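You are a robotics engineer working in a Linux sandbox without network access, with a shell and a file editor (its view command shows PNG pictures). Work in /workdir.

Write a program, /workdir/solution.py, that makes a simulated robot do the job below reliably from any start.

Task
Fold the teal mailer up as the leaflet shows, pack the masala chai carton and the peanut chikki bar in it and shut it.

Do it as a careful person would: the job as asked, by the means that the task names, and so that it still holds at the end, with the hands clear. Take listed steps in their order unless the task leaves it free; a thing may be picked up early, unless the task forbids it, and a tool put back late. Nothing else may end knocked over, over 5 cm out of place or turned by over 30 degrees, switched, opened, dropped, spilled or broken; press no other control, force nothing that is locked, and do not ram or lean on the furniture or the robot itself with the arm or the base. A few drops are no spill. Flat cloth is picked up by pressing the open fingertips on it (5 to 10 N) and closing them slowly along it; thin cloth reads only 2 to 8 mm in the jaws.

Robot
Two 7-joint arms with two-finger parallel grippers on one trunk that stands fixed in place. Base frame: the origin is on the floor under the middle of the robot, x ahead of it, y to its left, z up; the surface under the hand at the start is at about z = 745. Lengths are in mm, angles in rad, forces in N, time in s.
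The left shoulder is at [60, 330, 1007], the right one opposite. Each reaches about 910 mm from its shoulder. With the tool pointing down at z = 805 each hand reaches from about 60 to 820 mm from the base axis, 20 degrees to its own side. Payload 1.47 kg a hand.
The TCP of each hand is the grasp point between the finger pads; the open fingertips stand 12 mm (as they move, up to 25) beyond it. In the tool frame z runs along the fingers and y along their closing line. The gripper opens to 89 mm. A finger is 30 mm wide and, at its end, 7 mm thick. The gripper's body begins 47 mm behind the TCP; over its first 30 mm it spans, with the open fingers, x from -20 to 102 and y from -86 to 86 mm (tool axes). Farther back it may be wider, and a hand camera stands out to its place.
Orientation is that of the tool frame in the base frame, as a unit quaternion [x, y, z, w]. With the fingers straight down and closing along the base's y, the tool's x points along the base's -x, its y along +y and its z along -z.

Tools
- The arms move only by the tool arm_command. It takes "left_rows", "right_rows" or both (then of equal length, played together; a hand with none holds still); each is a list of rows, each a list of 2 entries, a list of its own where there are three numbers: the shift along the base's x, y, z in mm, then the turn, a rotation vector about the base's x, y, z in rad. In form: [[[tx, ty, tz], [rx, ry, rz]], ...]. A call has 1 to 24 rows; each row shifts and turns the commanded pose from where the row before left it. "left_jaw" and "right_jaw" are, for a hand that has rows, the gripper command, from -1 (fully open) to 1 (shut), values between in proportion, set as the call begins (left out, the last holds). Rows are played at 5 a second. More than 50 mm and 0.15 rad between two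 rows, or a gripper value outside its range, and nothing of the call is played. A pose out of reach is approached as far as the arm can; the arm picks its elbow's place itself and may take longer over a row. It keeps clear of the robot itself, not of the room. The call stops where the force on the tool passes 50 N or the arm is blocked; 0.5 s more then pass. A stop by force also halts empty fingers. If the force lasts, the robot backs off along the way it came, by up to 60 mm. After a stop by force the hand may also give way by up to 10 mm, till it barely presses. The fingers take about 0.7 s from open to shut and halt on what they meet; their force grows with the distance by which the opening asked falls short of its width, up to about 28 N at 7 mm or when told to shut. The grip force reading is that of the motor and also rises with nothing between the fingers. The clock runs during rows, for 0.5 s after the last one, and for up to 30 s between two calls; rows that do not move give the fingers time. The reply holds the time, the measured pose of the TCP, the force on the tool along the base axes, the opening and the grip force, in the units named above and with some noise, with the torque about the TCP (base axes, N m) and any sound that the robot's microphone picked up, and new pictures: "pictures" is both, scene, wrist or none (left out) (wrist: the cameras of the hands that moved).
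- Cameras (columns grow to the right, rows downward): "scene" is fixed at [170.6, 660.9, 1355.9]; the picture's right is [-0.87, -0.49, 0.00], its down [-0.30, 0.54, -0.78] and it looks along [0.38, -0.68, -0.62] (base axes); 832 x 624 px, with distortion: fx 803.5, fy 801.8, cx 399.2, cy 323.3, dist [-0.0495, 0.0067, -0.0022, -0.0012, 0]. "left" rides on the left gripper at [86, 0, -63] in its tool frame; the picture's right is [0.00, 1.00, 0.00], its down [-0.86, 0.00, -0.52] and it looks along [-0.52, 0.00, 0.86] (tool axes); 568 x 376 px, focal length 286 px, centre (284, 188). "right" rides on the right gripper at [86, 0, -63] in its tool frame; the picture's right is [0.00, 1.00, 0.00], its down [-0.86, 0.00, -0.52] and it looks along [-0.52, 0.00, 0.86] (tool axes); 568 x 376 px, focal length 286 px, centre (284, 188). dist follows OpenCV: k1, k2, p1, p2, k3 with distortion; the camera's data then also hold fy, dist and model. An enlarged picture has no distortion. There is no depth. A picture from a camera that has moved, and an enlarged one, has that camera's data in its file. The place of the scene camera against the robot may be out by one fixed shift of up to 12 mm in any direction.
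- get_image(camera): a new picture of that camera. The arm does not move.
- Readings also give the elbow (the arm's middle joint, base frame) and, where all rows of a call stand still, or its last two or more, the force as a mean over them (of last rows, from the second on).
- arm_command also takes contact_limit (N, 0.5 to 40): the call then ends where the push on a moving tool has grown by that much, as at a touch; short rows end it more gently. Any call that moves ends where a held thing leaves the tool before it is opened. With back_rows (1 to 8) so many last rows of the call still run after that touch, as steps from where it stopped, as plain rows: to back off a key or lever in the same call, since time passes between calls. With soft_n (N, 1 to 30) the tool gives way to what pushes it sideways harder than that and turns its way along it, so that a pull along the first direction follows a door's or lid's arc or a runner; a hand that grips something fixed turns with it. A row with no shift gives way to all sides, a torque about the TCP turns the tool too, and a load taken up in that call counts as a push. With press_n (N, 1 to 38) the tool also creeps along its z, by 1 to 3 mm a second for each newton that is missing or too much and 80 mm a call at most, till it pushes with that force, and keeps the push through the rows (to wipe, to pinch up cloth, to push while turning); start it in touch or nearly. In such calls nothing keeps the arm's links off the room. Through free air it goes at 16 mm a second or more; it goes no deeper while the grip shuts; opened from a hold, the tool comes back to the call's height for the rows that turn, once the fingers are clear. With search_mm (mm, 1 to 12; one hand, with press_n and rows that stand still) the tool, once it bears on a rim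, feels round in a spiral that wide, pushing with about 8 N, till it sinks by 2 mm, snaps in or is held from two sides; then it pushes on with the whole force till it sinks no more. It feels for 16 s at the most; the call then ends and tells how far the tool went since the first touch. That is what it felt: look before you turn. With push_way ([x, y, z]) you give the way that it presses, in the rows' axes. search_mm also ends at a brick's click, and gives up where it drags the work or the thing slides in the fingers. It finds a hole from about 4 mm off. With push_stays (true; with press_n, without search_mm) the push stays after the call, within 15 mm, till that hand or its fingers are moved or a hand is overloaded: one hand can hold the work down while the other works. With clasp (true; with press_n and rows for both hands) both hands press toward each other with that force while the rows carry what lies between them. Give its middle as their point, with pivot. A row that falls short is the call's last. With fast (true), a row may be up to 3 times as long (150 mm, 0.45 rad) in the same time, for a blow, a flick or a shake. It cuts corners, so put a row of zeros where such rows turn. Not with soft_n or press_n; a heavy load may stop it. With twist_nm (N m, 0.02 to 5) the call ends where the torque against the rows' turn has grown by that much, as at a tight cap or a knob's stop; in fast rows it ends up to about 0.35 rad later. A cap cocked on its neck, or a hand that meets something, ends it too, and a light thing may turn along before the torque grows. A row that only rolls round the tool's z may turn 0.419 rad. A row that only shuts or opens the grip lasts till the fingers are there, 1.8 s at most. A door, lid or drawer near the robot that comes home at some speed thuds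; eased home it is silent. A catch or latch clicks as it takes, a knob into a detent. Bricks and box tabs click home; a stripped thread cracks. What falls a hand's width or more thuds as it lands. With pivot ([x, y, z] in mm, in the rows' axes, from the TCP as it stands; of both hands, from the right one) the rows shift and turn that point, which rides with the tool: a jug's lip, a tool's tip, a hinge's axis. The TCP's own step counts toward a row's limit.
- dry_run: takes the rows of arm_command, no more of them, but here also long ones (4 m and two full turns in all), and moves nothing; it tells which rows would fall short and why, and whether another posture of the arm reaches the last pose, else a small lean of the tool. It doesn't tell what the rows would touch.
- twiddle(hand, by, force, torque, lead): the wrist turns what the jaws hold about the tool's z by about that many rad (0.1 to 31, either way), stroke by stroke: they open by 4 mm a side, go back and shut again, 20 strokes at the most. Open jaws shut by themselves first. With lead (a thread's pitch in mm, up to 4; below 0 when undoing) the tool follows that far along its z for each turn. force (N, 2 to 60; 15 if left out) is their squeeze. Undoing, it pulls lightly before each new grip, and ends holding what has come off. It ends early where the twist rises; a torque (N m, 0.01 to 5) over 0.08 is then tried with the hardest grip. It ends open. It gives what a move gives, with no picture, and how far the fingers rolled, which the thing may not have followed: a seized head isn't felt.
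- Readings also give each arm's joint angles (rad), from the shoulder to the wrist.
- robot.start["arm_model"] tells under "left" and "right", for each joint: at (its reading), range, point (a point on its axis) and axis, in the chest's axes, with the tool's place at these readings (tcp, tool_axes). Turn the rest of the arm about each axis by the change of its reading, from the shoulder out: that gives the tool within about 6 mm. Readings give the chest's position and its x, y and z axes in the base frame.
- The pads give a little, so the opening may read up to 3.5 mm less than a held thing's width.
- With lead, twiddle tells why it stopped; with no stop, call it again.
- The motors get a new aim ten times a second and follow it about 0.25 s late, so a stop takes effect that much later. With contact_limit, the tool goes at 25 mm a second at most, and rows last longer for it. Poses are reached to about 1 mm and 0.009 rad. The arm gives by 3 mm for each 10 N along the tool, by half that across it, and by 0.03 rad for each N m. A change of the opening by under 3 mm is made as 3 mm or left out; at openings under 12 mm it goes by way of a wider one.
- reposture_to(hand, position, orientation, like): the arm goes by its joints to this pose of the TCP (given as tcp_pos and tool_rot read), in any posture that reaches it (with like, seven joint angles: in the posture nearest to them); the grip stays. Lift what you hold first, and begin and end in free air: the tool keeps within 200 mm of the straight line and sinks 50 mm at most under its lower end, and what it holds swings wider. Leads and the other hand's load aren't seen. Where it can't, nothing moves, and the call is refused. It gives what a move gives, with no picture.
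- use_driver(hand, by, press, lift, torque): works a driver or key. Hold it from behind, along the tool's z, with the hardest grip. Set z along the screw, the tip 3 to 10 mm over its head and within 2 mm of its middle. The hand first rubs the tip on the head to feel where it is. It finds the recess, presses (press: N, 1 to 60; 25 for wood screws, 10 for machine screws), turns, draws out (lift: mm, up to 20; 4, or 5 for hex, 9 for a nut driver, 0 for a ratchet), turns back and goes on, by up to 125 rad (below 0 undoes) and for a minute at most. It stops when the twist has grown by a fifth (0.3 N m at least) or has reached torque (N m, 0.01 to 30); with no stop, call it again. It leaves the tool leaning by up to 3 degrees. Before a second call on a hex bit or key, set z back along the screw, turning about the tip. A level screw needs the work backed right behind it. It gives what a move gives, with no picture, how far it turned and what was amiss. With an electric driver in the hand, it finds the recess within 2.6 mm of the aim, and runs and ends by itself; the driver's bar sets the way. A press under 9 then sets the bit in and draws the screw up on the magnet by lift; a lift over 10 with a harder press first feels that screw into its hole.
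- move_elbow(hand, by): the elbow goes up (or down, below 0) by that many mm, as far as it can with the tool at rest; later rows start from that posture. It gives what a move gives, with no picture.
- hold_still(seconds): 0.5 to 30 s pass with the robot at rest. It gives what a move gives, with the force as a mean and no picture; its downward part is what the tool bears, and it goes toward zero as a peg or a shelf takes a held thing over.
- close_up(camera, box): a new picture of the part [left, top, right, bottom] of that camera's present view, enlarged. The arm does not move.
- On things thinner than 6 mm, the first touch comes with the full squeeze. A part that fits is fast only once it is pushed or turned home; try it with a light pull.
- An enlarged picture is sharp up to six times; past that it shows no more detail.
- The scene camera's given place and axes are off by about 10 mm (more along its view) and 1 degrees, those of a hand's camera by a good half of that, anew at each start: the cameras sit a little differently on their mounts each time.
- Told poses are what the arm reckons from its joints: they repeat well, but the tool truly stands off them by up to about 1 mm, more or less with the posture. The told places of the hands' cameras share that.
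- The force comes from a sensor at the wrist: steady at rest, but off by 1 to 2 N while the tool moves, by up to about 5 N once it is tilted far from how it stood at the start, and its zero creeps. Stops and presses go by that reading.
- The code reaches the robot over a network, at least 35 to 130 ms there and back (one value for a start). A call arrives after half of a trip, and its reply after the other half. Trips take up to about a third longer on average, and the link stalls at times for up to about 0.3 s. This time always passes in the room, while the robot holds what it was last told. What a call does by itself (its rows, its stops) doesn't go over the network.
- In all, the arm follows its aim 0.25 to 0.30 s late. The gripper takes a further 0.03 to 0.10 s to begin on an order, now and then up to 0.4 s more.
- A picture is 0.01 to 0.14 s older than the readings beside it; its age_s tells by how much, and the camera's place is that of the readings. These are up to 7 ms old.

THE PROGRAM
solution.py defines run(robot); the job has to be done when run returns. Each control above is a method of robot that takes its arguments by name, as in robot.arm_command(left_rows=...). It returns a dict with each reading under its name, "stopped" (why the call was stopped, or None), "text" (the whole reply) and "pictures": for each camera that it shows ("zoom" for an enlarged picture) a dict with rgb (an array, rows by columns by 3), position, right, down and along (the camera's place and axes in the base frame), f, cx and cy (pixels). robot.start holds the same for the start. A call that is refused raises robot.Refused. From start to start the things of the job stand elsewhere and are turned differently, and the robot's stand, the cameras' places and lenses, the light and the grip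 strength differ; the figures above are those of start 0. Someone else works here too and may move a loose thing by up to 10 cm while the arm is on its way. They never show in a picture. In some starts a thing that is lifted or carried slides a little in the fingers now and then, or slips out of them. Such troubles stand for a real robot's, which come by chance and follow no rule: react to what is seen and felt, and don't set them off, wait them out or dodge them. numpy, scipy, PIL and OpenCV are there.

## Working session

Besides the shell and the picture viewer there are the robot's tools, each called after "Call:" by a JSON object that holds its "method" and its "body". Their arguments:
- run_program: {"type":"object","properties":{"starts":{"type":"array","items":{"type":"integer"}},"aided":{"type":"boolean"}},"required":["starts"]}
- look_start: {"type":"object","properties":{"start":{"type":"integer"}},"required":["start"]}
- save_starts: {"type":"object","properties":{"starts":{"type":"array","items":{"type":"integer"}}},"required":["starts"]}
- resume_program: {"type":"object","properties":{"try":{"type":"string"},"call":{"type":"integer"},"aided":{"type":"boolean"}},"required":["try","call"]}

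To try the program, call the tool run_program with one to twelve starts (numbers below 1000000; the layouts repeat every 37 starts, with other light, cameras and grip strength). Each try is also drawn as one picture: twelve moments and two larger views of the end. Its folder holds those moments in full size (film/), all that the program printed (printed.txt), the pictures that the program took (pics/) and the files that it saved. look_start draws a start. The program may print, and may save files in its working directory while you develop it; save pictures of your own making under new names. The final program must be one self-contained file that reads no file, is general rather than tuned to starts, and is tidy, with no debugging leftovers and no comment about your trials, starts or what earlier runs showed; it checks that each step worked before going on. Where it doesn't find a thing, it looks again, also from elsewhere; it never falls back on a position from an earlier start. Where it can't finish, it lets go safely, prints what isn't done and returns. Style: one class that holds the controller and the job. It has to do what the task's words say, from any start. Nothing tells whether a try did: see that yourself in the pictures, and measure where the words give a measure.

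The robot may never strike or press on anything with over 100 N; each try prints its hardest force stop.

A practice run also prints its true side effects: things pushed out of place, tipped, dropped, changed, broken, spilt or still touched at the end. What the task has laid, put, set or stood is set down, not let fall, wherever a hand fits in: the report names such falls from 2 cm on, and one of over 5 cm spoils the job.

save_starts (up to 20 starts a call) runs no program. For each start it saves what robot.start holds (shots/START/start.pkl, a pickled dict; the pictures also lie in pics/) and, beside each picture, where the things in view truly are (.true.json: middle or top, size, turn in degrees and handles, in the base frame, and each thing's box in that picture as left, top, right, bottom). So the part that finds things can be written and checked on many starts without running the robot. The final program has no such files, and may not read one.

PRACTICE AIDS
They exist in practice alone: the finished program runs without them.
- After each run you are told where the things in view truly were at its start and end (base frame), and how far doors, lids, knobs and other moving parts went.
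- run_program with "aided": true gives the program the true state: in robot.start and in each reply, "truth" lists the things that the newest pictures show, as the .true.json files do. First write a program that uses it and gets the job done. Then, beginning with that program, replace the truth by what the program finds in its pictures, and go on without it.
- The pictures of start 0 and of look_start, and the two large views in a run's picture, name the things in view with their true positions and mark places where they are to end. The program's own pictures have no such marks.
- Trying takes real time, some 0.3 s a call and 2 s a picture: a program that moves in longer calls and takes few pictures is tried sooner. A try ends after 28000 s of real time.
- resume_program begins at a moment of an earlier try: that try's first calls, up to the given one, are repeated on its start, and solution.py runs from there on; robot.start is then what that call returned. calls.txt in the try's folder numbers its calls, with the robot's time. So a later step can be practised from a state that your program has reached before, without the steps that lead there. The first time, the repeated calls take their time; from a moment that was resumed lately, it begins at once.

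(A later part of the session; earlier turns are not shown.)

```bash
cd /workdir && ls && cat lib.py && cat steps.py && echo ------- && sed -n '/^def job/,$p' solution.py
```

```text
geo.py
last.sh
lib.py
lib0.py
lib1.py
mk.sh
mont.py
pics
rect.py
runs
shots
solution.py
start0
steps.py
top.py
v
import numpy as np, cv2, pickle, time
from scipy.spatial.transform import Rotation as Rot
np.set_printoptions(precision=1,suppress=True,linewidth=200)
L,R='left','right'
HANDS=(L,R)
rad=np.radians
def vec(*a): return np.array(a,float)
def unit(v): v=np.asarray(v,float); return v/np.linalg.norm(v)
def sind(a): return np.sin(rad(a))
def cosd(a): return np.cos(rad(a))
def wrap(a): return (a+180)%360-180
def rot(v): return Rot.from_rotvec(np.asarray(v,float)).as_matrix()
def rz(a): return rot([0,0,rad(a)])
def tiplen(w): return np.sqrt(55**2-(w/2-9)**2)-29.9
def tool(az,lx,ly): return rot(rad([-ly,lx,0]))@rz(az)@np.diag([1.,-1,-1])
def wall(a,r,x=0,sg=-1): return vec(x,sg*(56.5+r*cosd(a)+1.4*sind(a)),1.4+r*sind(a)-1.4*cosd(a))
SHORT={'front wall':'F','back wall':'B','lid':'lid','tuck flap':'flap'}
for sd in HANDS:
    for k,v in {'outer wall':'O','wall top':'T','inner wall':'I','front ear':'fe','back ear':'be','lid wing':'w'}.items(): SHORT[sd+' '+k]=sd[0]+v
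class Stop(Exception): pass
def run(robot):
    c=Ctl(robot)
    try: job(c)
    except Stop: c.look(); c.say('STOP',L); c.say('STOP',R)
class Ctl:
    def __init__(s,robot):
        s.r=robot; s.t0=time.time(); s.T={}; s.note(robot.start); s.look(); s.frame()
        s.w={h:s.last[h+'_opening'] for h in HANDS}
        s.cmd={h:s.measured(h) for h in HANDS}; s.loose={h:True for h in HANDS}
    def note(s,r):
        s.last={**getattr(s,'last',{}),**r}; s.now=[]
        with open('q.txt','a') as f: print(s.last['clock'],*[x for h in HANDS for k in ('_joint angles','_tcp_pos','_tool_rot') for x in s.last[h+k]],file=f)
        for t in r.get('truth',[]): s.T[t['name']]=t; s.now.append(t['name'])
    def frame(s):
        m=s.T['teal mailer']; s.o=vec(*m['centre'][:2],745); s.yaw=m['yaw']
        piv={'F':(0,-56.5),'B':(0,56.5),'rO':(93.4,0),'lO':(-93.4,0)}; flat=lambda k:abs(s.ang(k))<3
        if flat('B'): piv.update(rbe=(90,88.7),lbe=(-90,88.7),lid=(0,119.8),rw=(82.3,172.7),lw=(-82.3,172.7),flap=(0,229.4))
        if flat('F'): piv.update(rfe=(90,-88.7),lfe=(-90,-88.7))
        for k,g in(('r',1),('l',-1)):
            if flat(k+'O'): piv.update({k+'T':(156.3*g,0),k+'I':(163.1*g,0)})
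        pairs=[(complex(*piv[SHORT[n[12:]]]),complex(*s.T[n]['pivot'][:2])) for n in s.now if SHORT.get(n[12:]) in piv]+[(0,complex(*m['centre'][:2]))]
        a,b=np.array(pairs).T; z=np.exp(1j*rad(s.yaw))*150**2+((b-b.mean())*np.conj(a-a.mean())).sum(); z/=abs(z); o=b.mean()-z*a.mean()
        s.o=vec(o.real,o.imag,745); s.yaw=np.degrees(np.angle(z))
        s.M=rz(s.yaw)
    def measured(s,h):
        p=vec(*s.last[h+'_tcp_pos']); Q=Rot.from_quat(s.last[h+'_tool_rot']).as_matrix()
        up=-Q[:,2]; n=np.hypot(*up[:2]); lean=up[:2]/max(n,1e-9)*np.degrees(np.arctan2(n,up[2]))
        x=rot(rad([-lean[1],lean[0],0])).T@Q[:,0]
        az=np.degrees(np.arctan2(x[1],x[0]))
        fore=p+200*up-s.last[h+'_elbow']
        guess=np.degrees(np.arctan2(fore[1],fore[0])+s.last[h+'_joint angles'][6]*(1 if h==L else -1))
        return np.r_[p,guess+wrap(az-guess),lean]
    def P(s,h,tip,az,lean=(0,0),ref=(0,0),w=None):
        w=s.w[h] if w is None else w
        az=az+wrap(s.yaw+90)-90; lean=s.M[:2,:2]@vec(*lean)
        return np.r_[s.o+s.M@vec(*tip)-tool(az,*lean)@vec(*ref,tiplen(w)),az,lean]
    def pt(s,h,ref=(0,0)):
        m=s.measured(h); return s.M.T@(m[:3]+tool(*m[3:])@vec(*ref,tiplen(max(0,s.last[h+'_opening'])))-s.o)
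    def force(s,h): return s.M.T@vec(*s.last[h+'_wrist_force'])
    def send(s,rows,jaw={},**kw):
        for h,w in jaw.items(): kw[h+'_jaw']=float(np.clip(1-2*w/88.9,-1,1)); s.w[h]=w
        s.note(s.r.arm_command(**{h+'_rows':[[list(map(float,d)),list(map(float,t))] for d,t in v] for h,v in rows.items()},**kw))
        extra=[l[:170] for l in s.last['text'].split('\n') if not l.startswith(('clock','left_','right_','chest','stops so far')) and 'joints allow' not in l and 'as was asked' not in l]
        if extra: print('   !',extra)
        if 'would meet' in s.last['text'] or 'passed its limit' in s.last['text']: raise Stop()
        if s.last['stopped'] or 'out of reach' in s.last['text'] or 'press_n' in kw:
            for h in rows: s.cmd[h]=s.measured(h); s.loose[h]=True
        return s.last['stopped']
    def move(s,paths,step=45,astep=8,jaw={},dwell=0,**kw):
        rows={h:[] for h in paths}
        for h in paths:
            if s.loose[h] and np.linalg.norm(s.force(h))<1.2: s.cmd[h]=s.measured(h); s.loose[h]=False
        for i in range(max(map(len,paths.values()))):
            goal={h:v[min(i,len(v)-1)] for h,v in paths.items()}
            k=int(np.ceil(max(max(1,np.linalg.norm((g-s.cmd[h])[:3])/step,np.linalg.norm((g-s.cmd[h])[3:])/astep) for h,g in goal.items())))
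            for h,g in goal.items():
                q=np.linspace(s.cmd[h],g,k+1); s.cmd[h]=g
                rows[h]+=[(b[:3]-a[:3],Rot.from_matrix(tool(*b[3:])@tool(*a[3:]).T).as_rotvec()) for a,b in zip(q,q[1:])]
        for h in rows: rows[h]+=[(np.zeros(3),np.zeros(3))]*dwell
        n=len(rows[h]); pics=kw.pop('pictures',None)
        for i in range(0,n,24):
            if pics and i+24>=n: kw['pictures']=pics
            if s.send({h:v[i:i+24] for h,v in rows.items()},jaw,**kw): break
        return s.last['stopped']
    def go(s,h,tips,az,lean=(0,0),ref=(0,0),w=None,**kw):
        if w is not None: kw['jaw']={h:w}
        return s.move({h:[s.P(h,t,az,lean,ref,w) for t in np.atleast_2d(tips)]},**kw)
    def by(s,h,*ds,**kw):
        if s.loose[h] and np.linalg.norm(s.force(h))<1.2: s.cmd[h]=s.measured(h); s.loose[h]=False
        return s.move({h:[s.cmd[h]+np.r_[s.M@vec(*d),0,0,0] for d in ds]},**kw)
    def press(s,h,n,way,rows=6,ds=(),**kw):
        z=np.zeros(3)
        return s.send({h:[(z,z)]*rows+[(s.M@vec(*d),z) for d in ds]},press_n=n,push_way=list(map(float,s.M@unit(way))),**kw)
    def jaw(s,h,w,n=2,**kw): return s.send({h:[(np.zeros(3),np.zeros(3))]*n},{h:w},**kw)
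    def hold(s,h,n=30,side=(0,0)):
        r=s.measured(h)[:3]-[60,330 if h==L else -330,0]; r[2]=0
        s.way=s.M.T@(-0.35*unit(r)-[0,0,1])+vec(*side,0)
        s.press(h,n,s.way,8,push_stays=True)
    def lift(s,h,d=25):
        up=-12*getattr(s,'way',vec(-0.2,-0.28,-1))
        s.cmd[h]=s.measured(h); s.loose[h]=False; s.by(h,up,up+(0,0,d)); s.loose[h]=True
    def wait(s,t): s.note(s.r.hold_still(seconds=t))
    def look(s,cam='scene'): s.note(s.r.get_image(camera=cam))
    def angles(s):
        return ' '.join(f"{SHORT[n[12:]]}={s.T[n]['now']:.0f}" for n in sorted(s.now) if n[12:] in SHORT and abs(s.T[n]['now'])>0.6)
    def say(s,tag,h=None,ref=(0,0)):
        m=s.T['teal mailer']
        print(tag,f"t={s.last['clock']}",f"{h[0]}:{s.pt(h,(ref[0],ref[1]*(1 if h==R else -1)))} F{s.force(h)} w{s.last[h+'_opening']}" if h else '','|',s.angles(),'|',(s.M.T@(vec(*m['centre'])-s.o))[:2],round(m['yaw']-s.yaw),m['tilt'] or '')
    def ang(s,k):
        for n,v in SHORT.items():
            if v==k: return s.T.get('teal mailer '+n,{}).get('now',0)
    def fk(s,h,q):
        m=s.r.start['arm_model'][h] if 'arm_model' in s.r.start else pickle.loads(MODEL)[h]
        Q,t=np.eye(3),np.zeros(3); pts,axs=[],[]
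        for p,a,d in zip(m['point'],m['axis'],q-vec(*m['at'])):
            pts.append(Q@p+t); axs.append(Q@a); turn=rot(axs[-1]*d)
            Q,t=turn@Q,turn@(t-pts[-1])+pts[-1]
        p=Q@m['tcp']+t
        J=np.array([np.r_[np.cross(a,p-o),200*a] for a,o in zip(axs,pts)]).T
        return p+s.last['chest position'],Q@np.array(m['tool_axes']).T,J
    def ik(s,h,g):
        sg=-1 if h==L else 1
        az=np.degrees(np.arctan2(g[1]+330*sg,g[0]-60))
        q=vec(sg*rad(az),0,0,1.7,0,1.4,sg*rad(az-g[3]))
        for _ in range(40):
            p,Q,J=s.fk(h,q); e=np.r_[g[:3]-p,200*Rot.from_matrix(tool(*g[3:])@Q.T).as_rotvec()]
            J[:,2]=0; d=J.T@np.linalg.solve(J@J.T+25*np.eye(6),e); q+=d*min(1,0.4/np.abs(d).max())
        return q,np.linalg.norm(e)
    def repose(s,h,g):
        q,e=s.ik(h,g)
        s.note(s.r.reposture_to(hand=h,position=list(map(float,g[:3])),orientation=list(map(float,Rot.from_matrix(tool(*g[3:])).as_quat())),like=list(map(float,q))))
        print('repose',np.round(q,2).tolist(),round(e,1),s.last[h+'_joint angles'],s.last['clock'])
        s.cmd[h]=s.measured(h); s.loose[h]=True
HAND={1:R,-1:L}
def S(c,g,tip,az,lean=(0,0),ref=(0,0),w=None):
    return c.P(HAND[g],(tip[0]*g,tip[1],tip[2]),az if g>0 else 180-az,(lean[0]*g,lean[1]),(ref[0],ref[1]*g),w)
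def path(c,g,*ws,w=None,**kw):
    if w is not None: kw['jaw']={HAND[g]:w}
    return c.move({HAND[g]:[S(c,g,*x,w=w) for x in ws]},**kw)
def hold(c,g,xy,az,lean,ref=(0,0),via=(),n=30):
    path(c,g,*via,((*xy,6),az,lean,ref),w=0); c.hold(HAND[g],n)
HEEL=(-14.7,0); TOE=(14.7,0)
PAD=(0,4)
def front(c,g):
    h,o=HAND[g],HAND[-g]; ln=(0,-30)
    c.repose(o,S(c,-g,(200,0,250),90)); c.repose(h,S(c,g,(150,-100,250),260))
    c.move({o:[S(c,-g,(40,30,100),90,(33,0),PAD,0),S(c,-g,(15,30,6),90,(33,0),PAD,0)],h:[S(c,g,(25,-128,60),270,ln,HEEL,0)]},jaw={o:0,h:0})
    c.press(o,8,(0,0,-1),6); c.say('down',o,PAD)
    for _ in range(4):
        path(c,g,((25,-128,20),270,ln,HEEL))
        hit=path(c,g,((25,-128,-10),270,ln,HEEL),step=3,contact_limit=3); c.say('probe',h,HEEL)
        z=c.pt(h,HEEL)[2]; path(c,g,((25,-128,28),270,ln,HEEL))
        d=33+np.clip(z*1.73,0,26) if hit else 25
        k=int(d//10)+1; c.press(o,8,(0,0,-1),1,[(0,-d/k,0)]*k); c.say('drag',o,PAD); c.look(o); c.frame()
        if z<13: break
    c.hold(o,26); c.look(o); c.frame(); c.say('hold',o,PAD)
    dn=vec(0,0.5,-0.866)
    path(c,g,((25,-128,25),270,ln,HEEL),((25,-128,-26),270,ln,HEEL),((25,-108,-26),270,ln,HEEL),*[(wall(a,63,25)+dn*b,270,ln,HEEL) for a,b in [(0,23),(8,22),(16,20),(28,18),(42,16),(60,13)]],step=25); c.say('up',h,HEEL)
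    path(c,g,*[(wall(a,r,25),270,(0,-l),HEEL) for a,r,l in [(75,51,28),(90,52,25),(110,53,20),(125,53,15),(140,53,12),(150,53,10)]],dwell=25); c.say('150',h,HEEL)
    path(c,g,*[(wall(a,53,25),270,(0,-8),HEEL) for a in (125,100,70)],((25,-110,100),270),((130,-80,110),225,(15,0))); c.say('rel',h,HEEL)
def grip(c,g,x=45,z=24):
    h=HAND[g]
    path(c,g,*[((x+30,-61,80),180,(30,0))]*4,((x,-59,z),180,(30,0)),w=40,dwell=1)
    path(c,g,((x,-56.5,z),180,(30,0)),w=0,dwell=3,pictures='wrist'); c.say('grip',h); c.frame()
def ungrip(c,g,x=45):
    c.jaw(HAND[g],30); path(c,g,((x+35,-57,85),180,(30,0)))
def swing(c,g,tip,R3,az=180,lean=(30,0)):
    h=HAND[g]; p=S(c,g,tip,az,lean); Q=c.M@R3@c.M.T@tool(*p[3:])
    up=-Q[:,2]; n=np.hypot(*up[:2]); ln=up[:2]/max(n,1e-9)*np.degrees(np.arctan2(n,up[2]))
    x=rot(rad([-ln[1],ln[0],0])).T@Q[:,0]; a=np.degrees(np.arctan2(x[1],x[0]))
    return np.r_[c.o+c.M@(vec(*tip)*[g,1,1])-Q@[0,0,tiplen(c.w[h])],p[3]+wrap(a-p[3]),ln]
def back(c,g):
    h,o=HAND[g],HAND[-g]; ref=TOE
    c.lift(o,3); path(c,-g,((70,88,30),90,(33,0),PAD))
    grip(c,g)
    hold(c,-g,(70,88),90,(33,0),PAD,n=22); c.look(h); c.frame(); c.say('hold',o,PAD)
    def at(t):
        l=0.72*t
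        return swing(c,g,(45,56.5-113*cosd(t)+22.6*sind(l),1.4+113*sind(t)+22.6*cosd(l)),rot([-rad(l),0,0]))
    c.move({h:[at(t) for t in (0,10,20,30,40,50,60)]},dwell=20); c.say('raised',h)
    c.move({h:[at(t) for t in (50,40,30)]}); c.say('30',h)
    c.lift(o,20); path(c,-g,((170,88,60),90,(33,0),PAD))
    c.move({h:[at(t) for t in (20,10,0)]}); c.say('low',h)
def back2(c,g):
    h,o=HAND[g],HAND[-g]; ref=TOE
    hold(c,-g,(162,10),90,(33,0),PAD,[((170,20,40),90,(33,0),PAD)],30); c.say('hold',o,PAD)
    ungrip(c,g); c.look(h); c.frame(); c.say('rel',h)
    path(c,g,((180,60,90),225,(28,0)),((170,215,70),270,(25,0),ref),((108,228,50),270,(25,0),ref),((100,225,15),270,(25,0),ref),w=0)
    path(c,g,*[(wall(a,r,103-dz*0.47,1)-[0,0,dz],270,(l,0),ref) for a,r,dz,l in [(20,158,40,25),(27,157,36,25),(35,156,32,27),(45,156,27,30),(60,156,22,30)]],step=25); c.say('60',h,ref)
    path(c,g,(wall(75,157,93,1)-[0,0,22],270,(30,0),ref),*[(wall(a,r,x,1),270,(32,0),ref) for a,r,x in [(90,132,98),(105,128,98),(120,120,90),(130,100,76),(146,85,70)]],step=25,dwell=25,pictures='scene'); c.say('146',h,ref)
    path(c,g,*[(wall(a,r,x,1),270,(32,0),ref) for a,r,x in [(130,100,80),(118,122,95),(100,128,100),(85,130,103),(68,130,108)]],((200,110,130),270,(32,0)),((200,0,130),270,(20,0)),step=25,pictures='scene'); c.say('rel',h,ref)
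def ear(c,g,e):
    def at(phi,z,lean,rho=39):
        u=vec(cosd(phi),-e*sind(phi),0); n=vec(-sind(phi),-e*cosd(phi),0)
        p=vec(90,e*(56.5+0.15*z),z)+rho*u-1.4*n
        return (p-vec(5*np.clip(4*n[0],-1,1),14.7*np.clip(3*n[1],-1,1),0),270,lean)
    if e>0:
        path(c,g,((190,20,80),270,(35,-8)),((180,95,60),270,(52,-8)),((135,100,32),270,(52,-4)),((127,90,28),270,(52,-4)),w=0)
        ws=[((127,60,26),270,(52,-4)),((126,36,24),270,(52,-10)),((121,25,22),270,(50,-12)),((114,16,20),270,(46,-12)),((97,8,15),270,(33,-10)),at(115,12,(20,-8)),at(140,10,(12,-6)),at(165,9,(10,-6))]
    else:
        p=at(-30,20,(15,0)); path(c,g,((175,-50,90),270,(15,0)),((175,p[0][1],60),270,(15,0)),p,w=0)
        ws=[at(15,16,(15,0)),at(45,16,(15,0)),at(70,16,(12,0)),at(90,16,(10,0)),at(115,14,(10,0)),at(140,11,(10,0)),at(165,10,(10,0))]
    path(c,g,*ws,step=12,astep=4,dwell=15); c.look(); c.say('ear',HAND[g])
    path(c,g,at(140,12,(10,-3)),at(115,16,(12,-3)),at(90,22,(15,-3)),((125,0,50),270,(20,-3)),((150,0,85),270,(20,0)),step=25); c.look(); c.say('rel',HAND[g])
def upright(c,g):
    path(c,g,((200,40,130),270,(32,0)),((195,135,130),270,(32,0)),((110,135,130),270,(32,0)),*[(wall(a,130,100,1),270,(32,0),TOE) for a in (65,80,97)],step=35,dwell=3); c.look(); c.say('push',HAND[g])
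    path(c,g,(wall(72,130,100,1),270,(32,0),TOE),((200,115,130),270,(32,0)),((215,0,110),270,(35,0))); c.look(); c.say('upright',HAND[g])
def side(c,g,x=45):
    h,o=HAND[g],HAND[-g]
    def roll(t): return S(c,-g,(200-(200-x)*cosd(t)+24*sind(t),-56.5,(200-x)*sind(t)+24*cosd(t)),180,(30+t,0))
    T=lambda X,z,l,ref=(0,0),w=None:S(c,g,(X,-3,z),270,(l,0),ref,w)
    c.move({h:[T(240,80,45),T(250,65,45),T(238,28,45)],o:[roll(0),roll(9)]},dwell=1); c.look(o); c.say('rolled',h)
    c.move({h:[T(212,28,45),T(210,30,45),T(206,35,45),T(199,42,45)],o:[roll(9),roll(6),roll(3),roll(0)]},step=8); c.look(o); c.say('under',h)
    arc=lambda a,r:(93.4+r*cosd(a)+1.4*sind(a),1.4+r*sind(a))
    c.move({h:[T(*arc(a,r),l,(0,4)) for a,r,l in [(32,108,45),(45,108,42),(60,110,35),(75,112,28)]]},step=20); c.look(o); c.say('75',h)
    W=46; B=(0,W/2+4)
    c.move({h:[T(*arc(77,112),25,B,W)]},jaw={h:W},step=12); c.look(o); c.say('open',h,B)
    c.move({h:[T(X,z,l,B) for X,z,l in [(95,113,20),(80,112,18),(62,100,15),(52,84,10),(48,66,6)]]},step=10,pictures='wrist'); c.look(o); c.say('over',h,B)
    c.move({h:[T(X,z,l,B) for X,z,l in [(47,52,3),(46,38,0)]]},step=7,pictures='wrist'); c.look(o); c.say('down',h,B)
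    for w,z in [(38,30),(30,24),(22,22),(14,22),(0,22)]:
        c.move({h:[T(95.3-max(w,10)/2,z,0,(0,0),max(w,10))]},jaw={h:w},dwell=3); c.look(o); c.say(f'w{w}',h)
def side2(c,g):
    h,o=HAND[g],HAND[-g]
    T=lambda X,z,l,ref=(0,0),w=None:S(c,g,(X,-3,z),270,(l,0),ref,w)
    c.press(h,12,(0,0,-1),8); c.look(o); c.say('press',h)
    c.jaw(h,26); c.move({h:[T(88,90,0),T(140,110,10)]},pictures='both'); c.look(o); c.say('rel',h)
def swap(c,g):
    c.lift(HAND[g],30); path(c,g,((190,-20,110),135,(30,0)),((130,-61,110),180,(30,0))); grip(c,g)
def middle(c,g):
    hold(c,g,(68,-3),180,(30,0),HEEL,[((125,-3,100),180,(30,0),HEEL)]*3,30); c.look(HAND[g]); c.frame(); c.say('hold',HAND[g],HEEL)
-------
def job(c):
    c.w={L:0,R:46}; c.look(L); c.frame(); g=1; h,o=R,L
    T=lambda X,z,l,ref=(0,0),w=None:S(c,g,(X,-3,z),270,(l,0),ref,w)
    W=46; B=(0,W/2+4)
    c.move({h:[T(X,z,l,B) for X,z,l in [(60,67,4),(82,68,0)]]},step=10); c.look(o); c.say('strip',h,B)
    for n in (12,25,25):
        c.press(h,n,(0,0,-1),10); c.look(o); c.say('press',h,B)
    c.by(h,(0,0,6)); c.say('up',h,B)
    c.move({h:[T(X,z,l,B) for X,z,l in [(70,67,2),(48,66,4),(47,52,3),(46,38,0)]]},step=7); c.look(o); c.say('down',h,B)
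    for w,z in [(38,30),(30,24),(22,22),(14,22),(10,22),(0,22)]:
        c.move({h:[T(95.3-max(w,10)/2,z,0,(0,0),max(w,10))]},jaw={h:w},dwell=3); c.look(o); c.say(f'w{w}',h)
    c.press(h,35,(0,0,-1),10); c.look(o); c.say('press',h)
    c.by(h,(0,0,4))
    c.jaw(h,26); c.move({h:[T(88,90,0),T(140,110,10)]},pictures='both'); c.look(o); c.say('rel',h)
```

Call:
{"method": "resume_program", "body": {"try": "039_start11", "call": 79, "aided": true}}

```text
start 11: the program ran to its end; ended at 176 s after 31 calls; force stops 0; side effects: gift box front is still touched; picture: runs/040_start11/film.png
truly, at the start (base frame, mm): teal mailer middle [475.0, -18.0, 746.0], turned -109.0 degrees; masala chai carton middle [479.0, 277.0, 755.0], turned -63.0 degrees; teal mailer inside top [479.0, -19.0, 748.0], turned -109.0 degrees; peanut chikki bar middle [570.0, -272.0, 753.0], turned -136.0 degrees; teal mailer right lid wing middle [606.0, -174.0, 746.0], turned to 0.0 degrees (shut 90.0, open 0.0); teal mailer right back ear middle [519.0, -154.0, 746.0], turned to 0.0 degrees (shut 90.0, open 0.0); teal mailer right inner wall middle [412.0, -201.0, 746.0], turned to 0.0 degrees (shut 90.0, open 0.0); teal mailer right wall top middle [423.0, -169.0, 746.0], turned to 0.0 degrees (shut 90.0, open 0.0); teal mailer right outer wall middle [434.0, -136.0, 746.0], turned to -0.0 degrees (shut 90.0, open 0.0); teal mailer lid middle [640.0, -74.0, 746.0], turned to -0.0 degrees (shut 90.0, open 0.0); brass sev die middle [458.0, -519.0, 767.0], turned -13.0 degrees; teal mailer back wall middle [558.0, -46.0, 746.0], turned to -0.0 degrees (shut 90.0, open 0.0); teal mailer left front ear middle [430.0, 119.0, 746.0], turned to -0.0 degrees (shut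 90.0, open 0.0); teal mailer tuck flap middle [718.0, -101.0, 746.0], turned to -0.0 degrees (shut 90.0, open 0.0); die rest middle [414.0, -509.0, 755.0], turned -103.0 degrees; steel gathiya die middle [369.0, -498.0, 767.0], turned -13.0 degrees
truly, at the end (base frame, mm): teal mailer middle [446.0, 0.0, 748.0], turned -106.0 degrees; masala chai carton middle [479.0, 277.0, 755.0], turned -63.0 degrees; teal mailer inside top [450.0, -1.0, 750.0], turned -106.0 degrees; peanut chikki bar middle [570.0, -272.0, 753.0], turned -136.0 degrees; teal mailer right inner wall middle [417.0, -102.0, 824.0], turned to 36.0 degrees (shut 90.0, open 0.0); teal mailer right wall top middle [410.0, -127.0, 803.0], turned to 55.2 degrees (shut 90.0, open 0.0); teal mailer front wall middle [392.0, 16.0, 779.0], turned to 90.1 degrees (shut 90.0, open 0.0); teal mailer left front ear middle [419.0, 127.0, 776.0], turned to -10.3 degrees (shut 90.0, open 0.0); teal mailer right lid wing middle [481.0, -117.0, 868.0], turned to 1.2 degrees (shut 90.0, open 0.0); teal mailer right outer wall middle [415.0, -109.0, 775.0], turned to 50.4 degrees (shut 90.0, open 0.0); teal mailer right front ear middle [391.0, -78.0, 780.0], turned to 89.5 degrees (shut 90.0, open 0.0); teal mailer left outer wall middle [480.0, 120.0, 747.0], turned to 1.0 degrees (shut 90.0, open 0.0); teal mailer left wall top middle [489.0, 154.0, 747.0], turned to 1.2 degrees (shut 90.0, open 0.0); teal mailer back wall middle [504.0, -16.0, 780.0], turned to 82.7 degrees (shut 90.0, open 0.0); teal mailer lid middle [510.0, -16.0, 866.0], turned to 5.9 degrees (shut 90.0, open 0.0); teal mailer left back ear middle [538.0, 94.0, 776.0], turned to -7.4 degrees (shut 90.0, open 0.0)
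truly, parts that move: teal mailer right lid wing turns from 90 (shut) to 0 (open) degrees: 0 at the start, 0 to 4.5 on the way, 1.2 at the end; teal mailer right back ear turns from 90 (shut) to 0 (open) degrees: 0 at the start, -7.4 to 164.8 on the way, 93.9 at the end; teal mailer right inner wall turns from 90 (shut) to 0 (open) degrees: 0 at the start, 0 to 68 on the way, 36 at the end; teal mailer right wall top turns from 90 (shut) to 0 (open) degrees: 0 at the start, 0 to 93.9 on the way, 55.2 at the end; teal mailer right outer wall turns from 90 (shut) to 0 (open) degrees: -0 at the start, -0 to 90.5 on the way, 50.4 at the end; teal mailer lid turns from 90 (shut) to 0 (open) degrees: -0 at the start, -0 to 7.8 on the way, 5.9 at the end; teal mailer back wall turns from 90 (shut) to 0 (open) degrees: -0 at the start, -0 to 92.4 on the way, 82.7 at the end; teal mailer left front ear turns from 90 (shut) to 0 (open) degrees: -0 at the start, -10.3 to -0 on the way, -10.3 at the end
strip t=139.6 r:[79.9 -2.8 69.1] F[-2.1 -0.2  4.2] w46.4 | B=81 F=90 lbe=-7 lfe=-10 lO=1 lT=1 lid=7 rfe=96 rI=17 rw=1 rO=71 rT=85 | [ 0.6 -0. ] 0 
press t=142.2 r:[77.4 -2.8 66.9] F[-2.7 -1.2 10.9] w47.2 | B=82 F=90 lbe=-7 lfe=-10 lO=1 lT=1 lid=7 rfe=96 rI=20 rw=1 rO=70 rT=84 | [ 0.6 -0. ] 0 
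press t=144.9 r:[82.6 -2.1 35.1] F[2.8 0.7 6.7] w50.9 | B=82 F=90 lbe=-7 lfe=-10 lO=1 lT=1 lid=7 rfe=96 rI=18 rw=1 rO=58 rT=90 | [-0.3 -0.3] 0 
   ! ['stopped in row 10 (right hand): the held thing left the tool; the commanded pose is now the measured one']
press t=147.7 r:[73.1 -1.1 24.6] F[-1.1 -0.3  2.6] w52.4 | B=83 F=90 lbe=-7 lfe=-10 lO=1 lT=1 lid=7 rfe=96 rI=63 rw=1 rO=68 rT=51 | [ 0.6 -0. ] 0 
up t=149.1 r:[73.2 -0.8 29.4] F[ 0.5 -0.4  2.5] w50.9 | B=83 F=90 lbe=-7 lfe=-10 lO=1 lT=1 lid=7 rfe=96 rI=49 rw=1 rO=68 rT=64 | [-0.3 -0.3] 0 
   ! ['stopped in row 4 (right hand): the held thing left the tool; the commanded pose is now the measured one']
down t=150.6 r:[72.2 -2.3 48.1] F[ 1.1 -0.4  2.7] w47.5 | B=84 F=90 lbe=-7 lfe=-10 lO=1 lT=1 lid=7 rfe=96 rI=46 rw=1 rO=71 rT=65 | [-0.3 -0.3] 0 
w38 t=152.1 r:[77.7 -1.2 34.8] F[ 6.3  0.4 12.8] w45.1 | B=87 F=90 lbe=-7 lfe=-10 lO=1 lT=1 lid=6 rfe=96 rI=47 rw=1 rO=90 rT=62 | [-1.3 -0.6] 0 
w30 t=153.8 r:[82.9 -1.5 27.4] F[ 8.1  1.1 12.1] w37.2 | B=84 F=90 lbe=-7 lfe=-10 lO=1 lT=1 lid=6 rfe=96 rI=52 rw=1 rO=90 rT=87 | [-1.6  0.4] 0 
w22 t=155.3 r:[84.  -1.4 26.6] F[ 2.6  0.8 10.3] w36.8 | B=84 F=90 lbe=-7 lfe=-10 lO=1 lT=1 lid=6 rfe=94 rI=55 rw=1 rO=89 rT=89 | [-1.6  0.4] 0 
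w14 t=156.7 r:[84.8 -1.2 26.5] F[-1.6  0.9  9.2] w36.8 | B=84 F=90 lbe=-7 lfe=-10 lO=1 lT=1 lid=6 rfe=92 rI=55 rw=1 rO=88 rT=89 | [-0.3 -0.3] 0 
w10 t=158.2 r:[86.5 -1.8 26.3] F[-3.2  1.2  8.5] w36.8 | B=84 F=90 lbe=-7 lfe=-10 lO=1 lT=1 lid=6 rfe=92 rI=55 rw=1 rO=88 rT=89 | [ 0.6 -0. ] 0 
w0 t=164.4 r:[86.6 -2.  26.3] F[-2.9  0.7  8.7] w36.8 | B=84 F=90 lbe=-7 lfe=-10 lO=1 lT=1 lid=6 rfe=92 rI=56 rw=1 rO=88 rT=89 | [ 0.6 -0. ] 0 
press t=167.1 r:[86.4 -1.6 14.8] F[ 5.4 -4.8 33.9] w38.9 | B=85 F=90 lbe=-7 lfe=-10 lO=1 lT=1 lid=6 rfe=90 rI=68 rw=1 rO=89 rT=93 | [ 0.6 -0. ] 0 
   ! ['stopped in row 3 (right hand): the held thing left the tool; the commanded pose is now the measured one']
rel t=176.3 r:[109.7  -4.8  83.1] F[-0.1  0.3  0. ] w34.0 | B=83 F=90 lbe=-7 lfe=-10 lO=1 lT=1 lid=6 rfe=90 rI=36 rw=1 rO=50 rT=55 | [ 0.6 -0. ] 0 1
```

View /workdir/runs/040_start11/film.png

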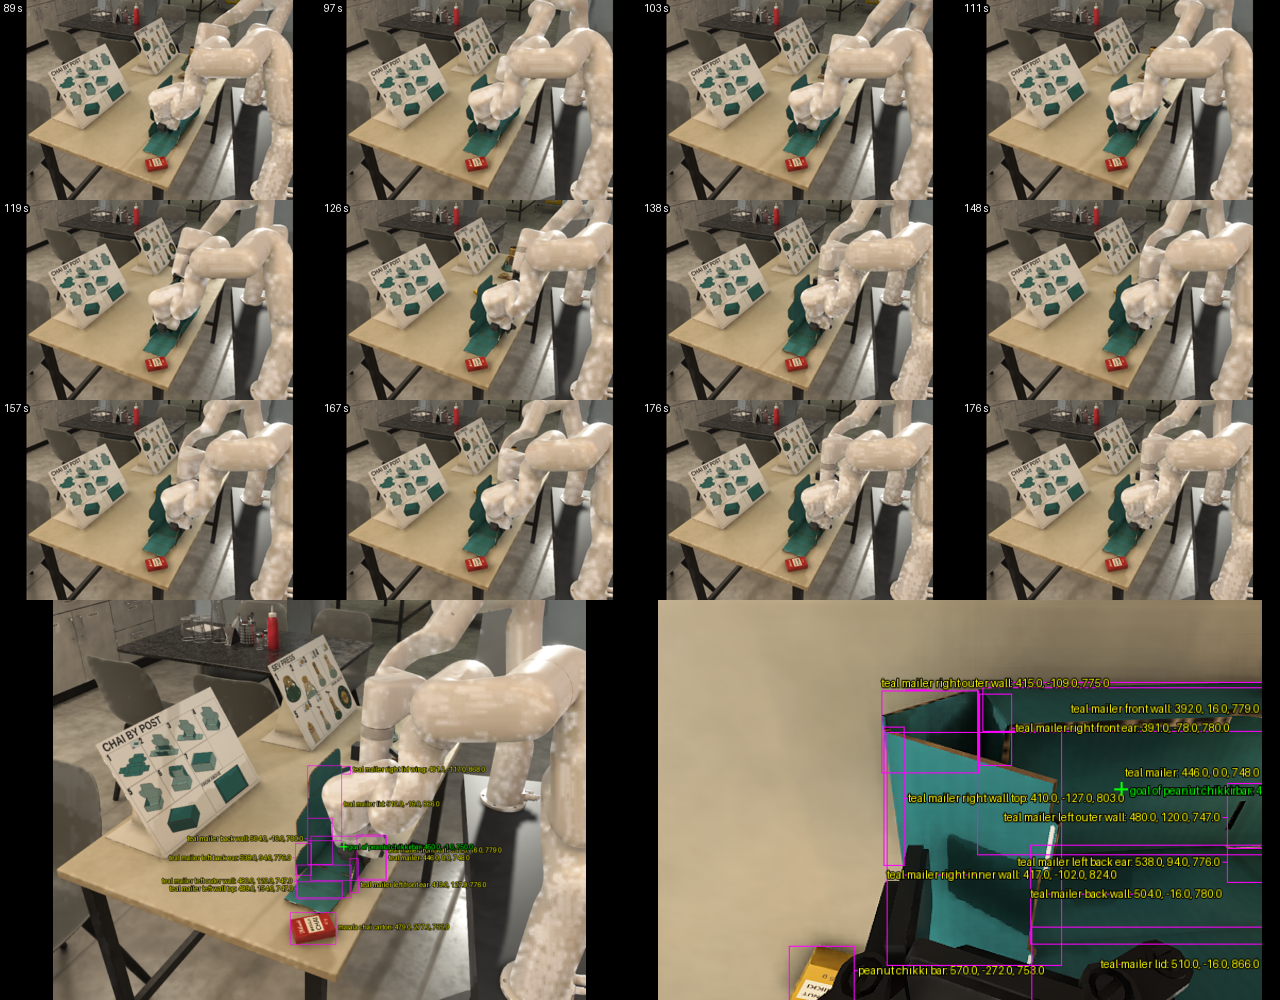

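```bash
cd /workdir && ls runs/040_start11 runs/040_start11/pics runs/040_start11/film; cat runs/039_start11/printed.txt | tail -30; cat mont.py
```

```text
runs/040_start11:
calls.txt
film
film.png
pics
printed.txt
q.txt
solution.py

runs/040_start11/film:
00_89s.png
01_97s.png
02_103s.png
03_111s.png
04_119s.png
05_126s.png
06_138s.png
07_148s.png
08_157s.png
09_167s.png
10_176s.png
11_176s.png

runs/040_start11/pics:
105_right.json
105_right.png
106_scene.json
106_scene.png
107_left.json
107_left.png
109_left.json
109_left.png
111_left.json
111_left.png
113_left.json
113_left.png
116_left.json
116_left.png
119_left.json
119_left.png
121_left.json
121_left.png
123_left.json
123_left.png
125_left.json
125_left.png
128_left.json
128_left.png
130_left.json
130_left.png
132_left.json
132_left.png
135_left.json
135_left.png
138_right.json
138_right.png
138_scene.json
138_scene.png
139_left.json
139_left.png
ear t=100.3 r:[57.9 32.5  9.6] F[ 0.2 -0.4  0.2] w0.0 | B=76 F=81 lbe=-7 lfe=-10 lid=6 rbe=164 rfe=-10 | [-0.3  0.1] 0 
rel t=102.5 r:[150.7   0.5  85.2] F[-0.2  0.  -0.2] w0.0 | B=76 F=81 lbe=-7 lfe=-10 rbe=94 rfe=-10 | [-0.3  0.1] 0 
ear t=113.1 r:[ 58.1 -31.7  10.4] F[0.5 0.5 0. ] w0.0 | B=76 F=82 lbe=-7 lfe=-10 lid=6 rbe=94 rfe=166 | [-0.3  0.1] 0 
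rel t=115.2 r:[150.3   0.4  85.6] F[-0.1 -0.1 -0.1] w0.0 | B=76 F=82 lbe=-7 lfe=-10 rbe=94 rfe=96 | [-0.3  0.1] 0 
push t=119.1 r:[100.8  57.2 131.2] F[1.  1.8 0. ] w0.0 | B=92 F=82 lbe=-7 lfe=-10 lw=-6 lid=8 rbe=94 rfe=96 rw=4 | [-0.3  0.1] 0 
upright t=121.5 r:[215.2  -0.4 110.6] F[-0.1  0.1 -0.1] w0.0 | B=84 F=82 lbe=-7 lfe=-10 lw=-1 lid=8 rfe=96 rw=1 | [-0.3  0.1] 0 
grip t=127.5 l:[-44.9 -55.9  23.6] F[ 0.1 -0.9  0.4] w2.9 | B=82 F=90 lbe=-7 lfe=-10 lw=-1 lid=7 rfe=96 rw=1 | [-0.5  1.1] 0 
rolled t=129.3 r:[238.2  -2.8  28. ] F[-0.3 -0.3 -0.4] w0.0 | B=81 F=83 lbe=-7 lfe=-10 lI=2 lw=-1 lO=5 lT=2 lid=7 rfe=96 | [-1.9  1.6] 0 11
under t=131.6 r:[198.8  -3.   42.2] F[ 0.4 -0.5 -1. ] w0.0 | B=81 F=90 lbe=-7 lfe=-10 lw=-1 lO=1 lT=1 rbe=94 rfe=96 rI=8 rw=1 rO=22 rT=9 | [-0.9  1.9] 1 
75 t=133.7 r:[126.4  -2.7 107.8] F[ 0.8 -0.2 -0.3] w0.0 | B=81 F=90 lbe=-7 lfe=-10 lw=-1 lO=1 lT=1 rbe=94 rfe=96 rI=7 rw=1 rO=72 rT=8 | [-0.6  0.9] 0 
open t=134.7 r:[120.   -2.9 110.9] F[ 0.2 -0.4 -0.3] w45.6 | B=81 F=90 lbe=-7 lfe=-10 lw=-1 lO=1 lT=1 rbe=94 rfe=96 rI=6 rw=1 rO=75 rT=7 | [-0.6  0.9] 0 
over t=137.8 r:[48.  -2.5 66.9] F[ 1.1 -0.1  2.4] w45.6 | B=81 F=90 lbe=-7 lfe=-10 lO=1 lT=1 lid=7 rfe=96 rI=20 rw=1 rO=90 rT=72 | [-0.6  0.9] 0 
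down t=139.3 r:[45.4 -2.6 39.2] F[0.1 0.5 1.9] w46.0 | B=81 F=90 lbe=-7 lfe=-10 lI=1 lw=-1 lO=1 lT=1 rfe=96 rI=50 rO=90 rT=77 | [0.3 1.2] 0 
w38 t=140.7 r:[76.  -3.5 30.7] F[-0.2  0.5  2.2] w38.4 | B=82 F=90 lbe=-7 lfe=-10 lI=1 lw=-1 lO=1 lT=1 rfe=96 rI=64 rO=90 rT=76 | [0.3 1.2] 0 
w30 t=142.2 r:[80.4 -3.2 24.5] F[ 0.5  0.5 -0.2] w30.8 | B=82 F=90 lbe=-7 lfe=-10 lI=1 lw=-1 lO=1 lT=1 rfe=94 rI=77 rO=89 rT=76 | [0.3 1.2] 0 
w22 t=143.7 r:[83.9 -2.7 23.3] F[1.1 0.3 2.7] w21.6 | B=82 F=90 lbe=-7 lfe=-10 lI=1 lw=-1 lO=1 lT=1 rfe=92 rI=88 rO=89 rT=76 | [-0.9  1.9] 0 
w14 t=145.1 r:[87.8 -2.9 22.7] F[0.9 0.4 2.5] w15.6 | B=82 F=90 lbe=-7 lfe=-10 lI=1 lw=-1 lO=1 lT=1 rfe=90 rI=97 rO=89 rT=74 | [0.3 1.2] 0 
w0 t=146.6 r:[90.3 -2.8 22.9] F[ 1.3 -0.2  1.6] w9.2 | B=82 F=90 lbe=-7 lfe=-10 lI=1 lw=-1 lO=1 lT=1 rfe=90 rI=110 rO=90 rT=70 | [-0.6  0.9] 0 
press t=148.8 r:[90.  -2.6 22.8] F[ 5.  -2.9 13.7] w9.2 | B=82 F=90 lbe=-7 lfe=-10 lI=1 lw=-1 lO=1 lT=1 rfe=90 rI=110 rO=90 rT=70 | [-0.6  0.9] 0 
rel t=152.5 r:[139.3  -3.7 104.9] F[-0.  -0.2  0. ] w26.4 | B=82 F=90 lbe=-7 lfe=-10 lw=-1 lO=1 lT=1 rfe=90 rI=63 rw=1 rO=51 rT=43 | [0.3 1.2] 0 
import sys
from PIL import Image
ims=[Image.open(f).convert('RGB') for f in sys.argv[1:]]
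H=min(500,max(i.height for i in ims)); ims=[i.resize((i.width*H//i.height,H)) for i in ims]
rows=[[]]
for i in ims:
    if sum(j.width for j in rows[-1])+i.width>1750: rows.append([])
    rows[-1].append(i)
o=Image.new('RGB',(max(sum(j.width for j in r) for r in rows),H*len(rows)))
for k,r in enumerate(rows):
    x=0
    for i in r: o.paste(i,(x,k*H)); x+=i.width
o.save('v/a.png')
```

```bash
cd /workdir && python mont.py runs/040_start11/pics/{107,109,111,121,123,132,135}_left.png runs/040_start11/pics/138_right.png; ls runs/039_start11/pics | grep png | tr '\n' ' '
```

```text
066_left.png 067_scene.png 068_left.png 073_scene.png 075_scene.png 080_scene.png 082_scene.png 084_scene.png 086_scene.png 090_left.png 093_left.png 095_left.png 097_left.png 099_left.png 100_right.png 102_left.png 103_right.png 104_left.png 106_left.png 108_left.png 110_left.png 113_left.png 115_left.png 117_left.png 119_right.png 119_scene.png 120_left.png 
```

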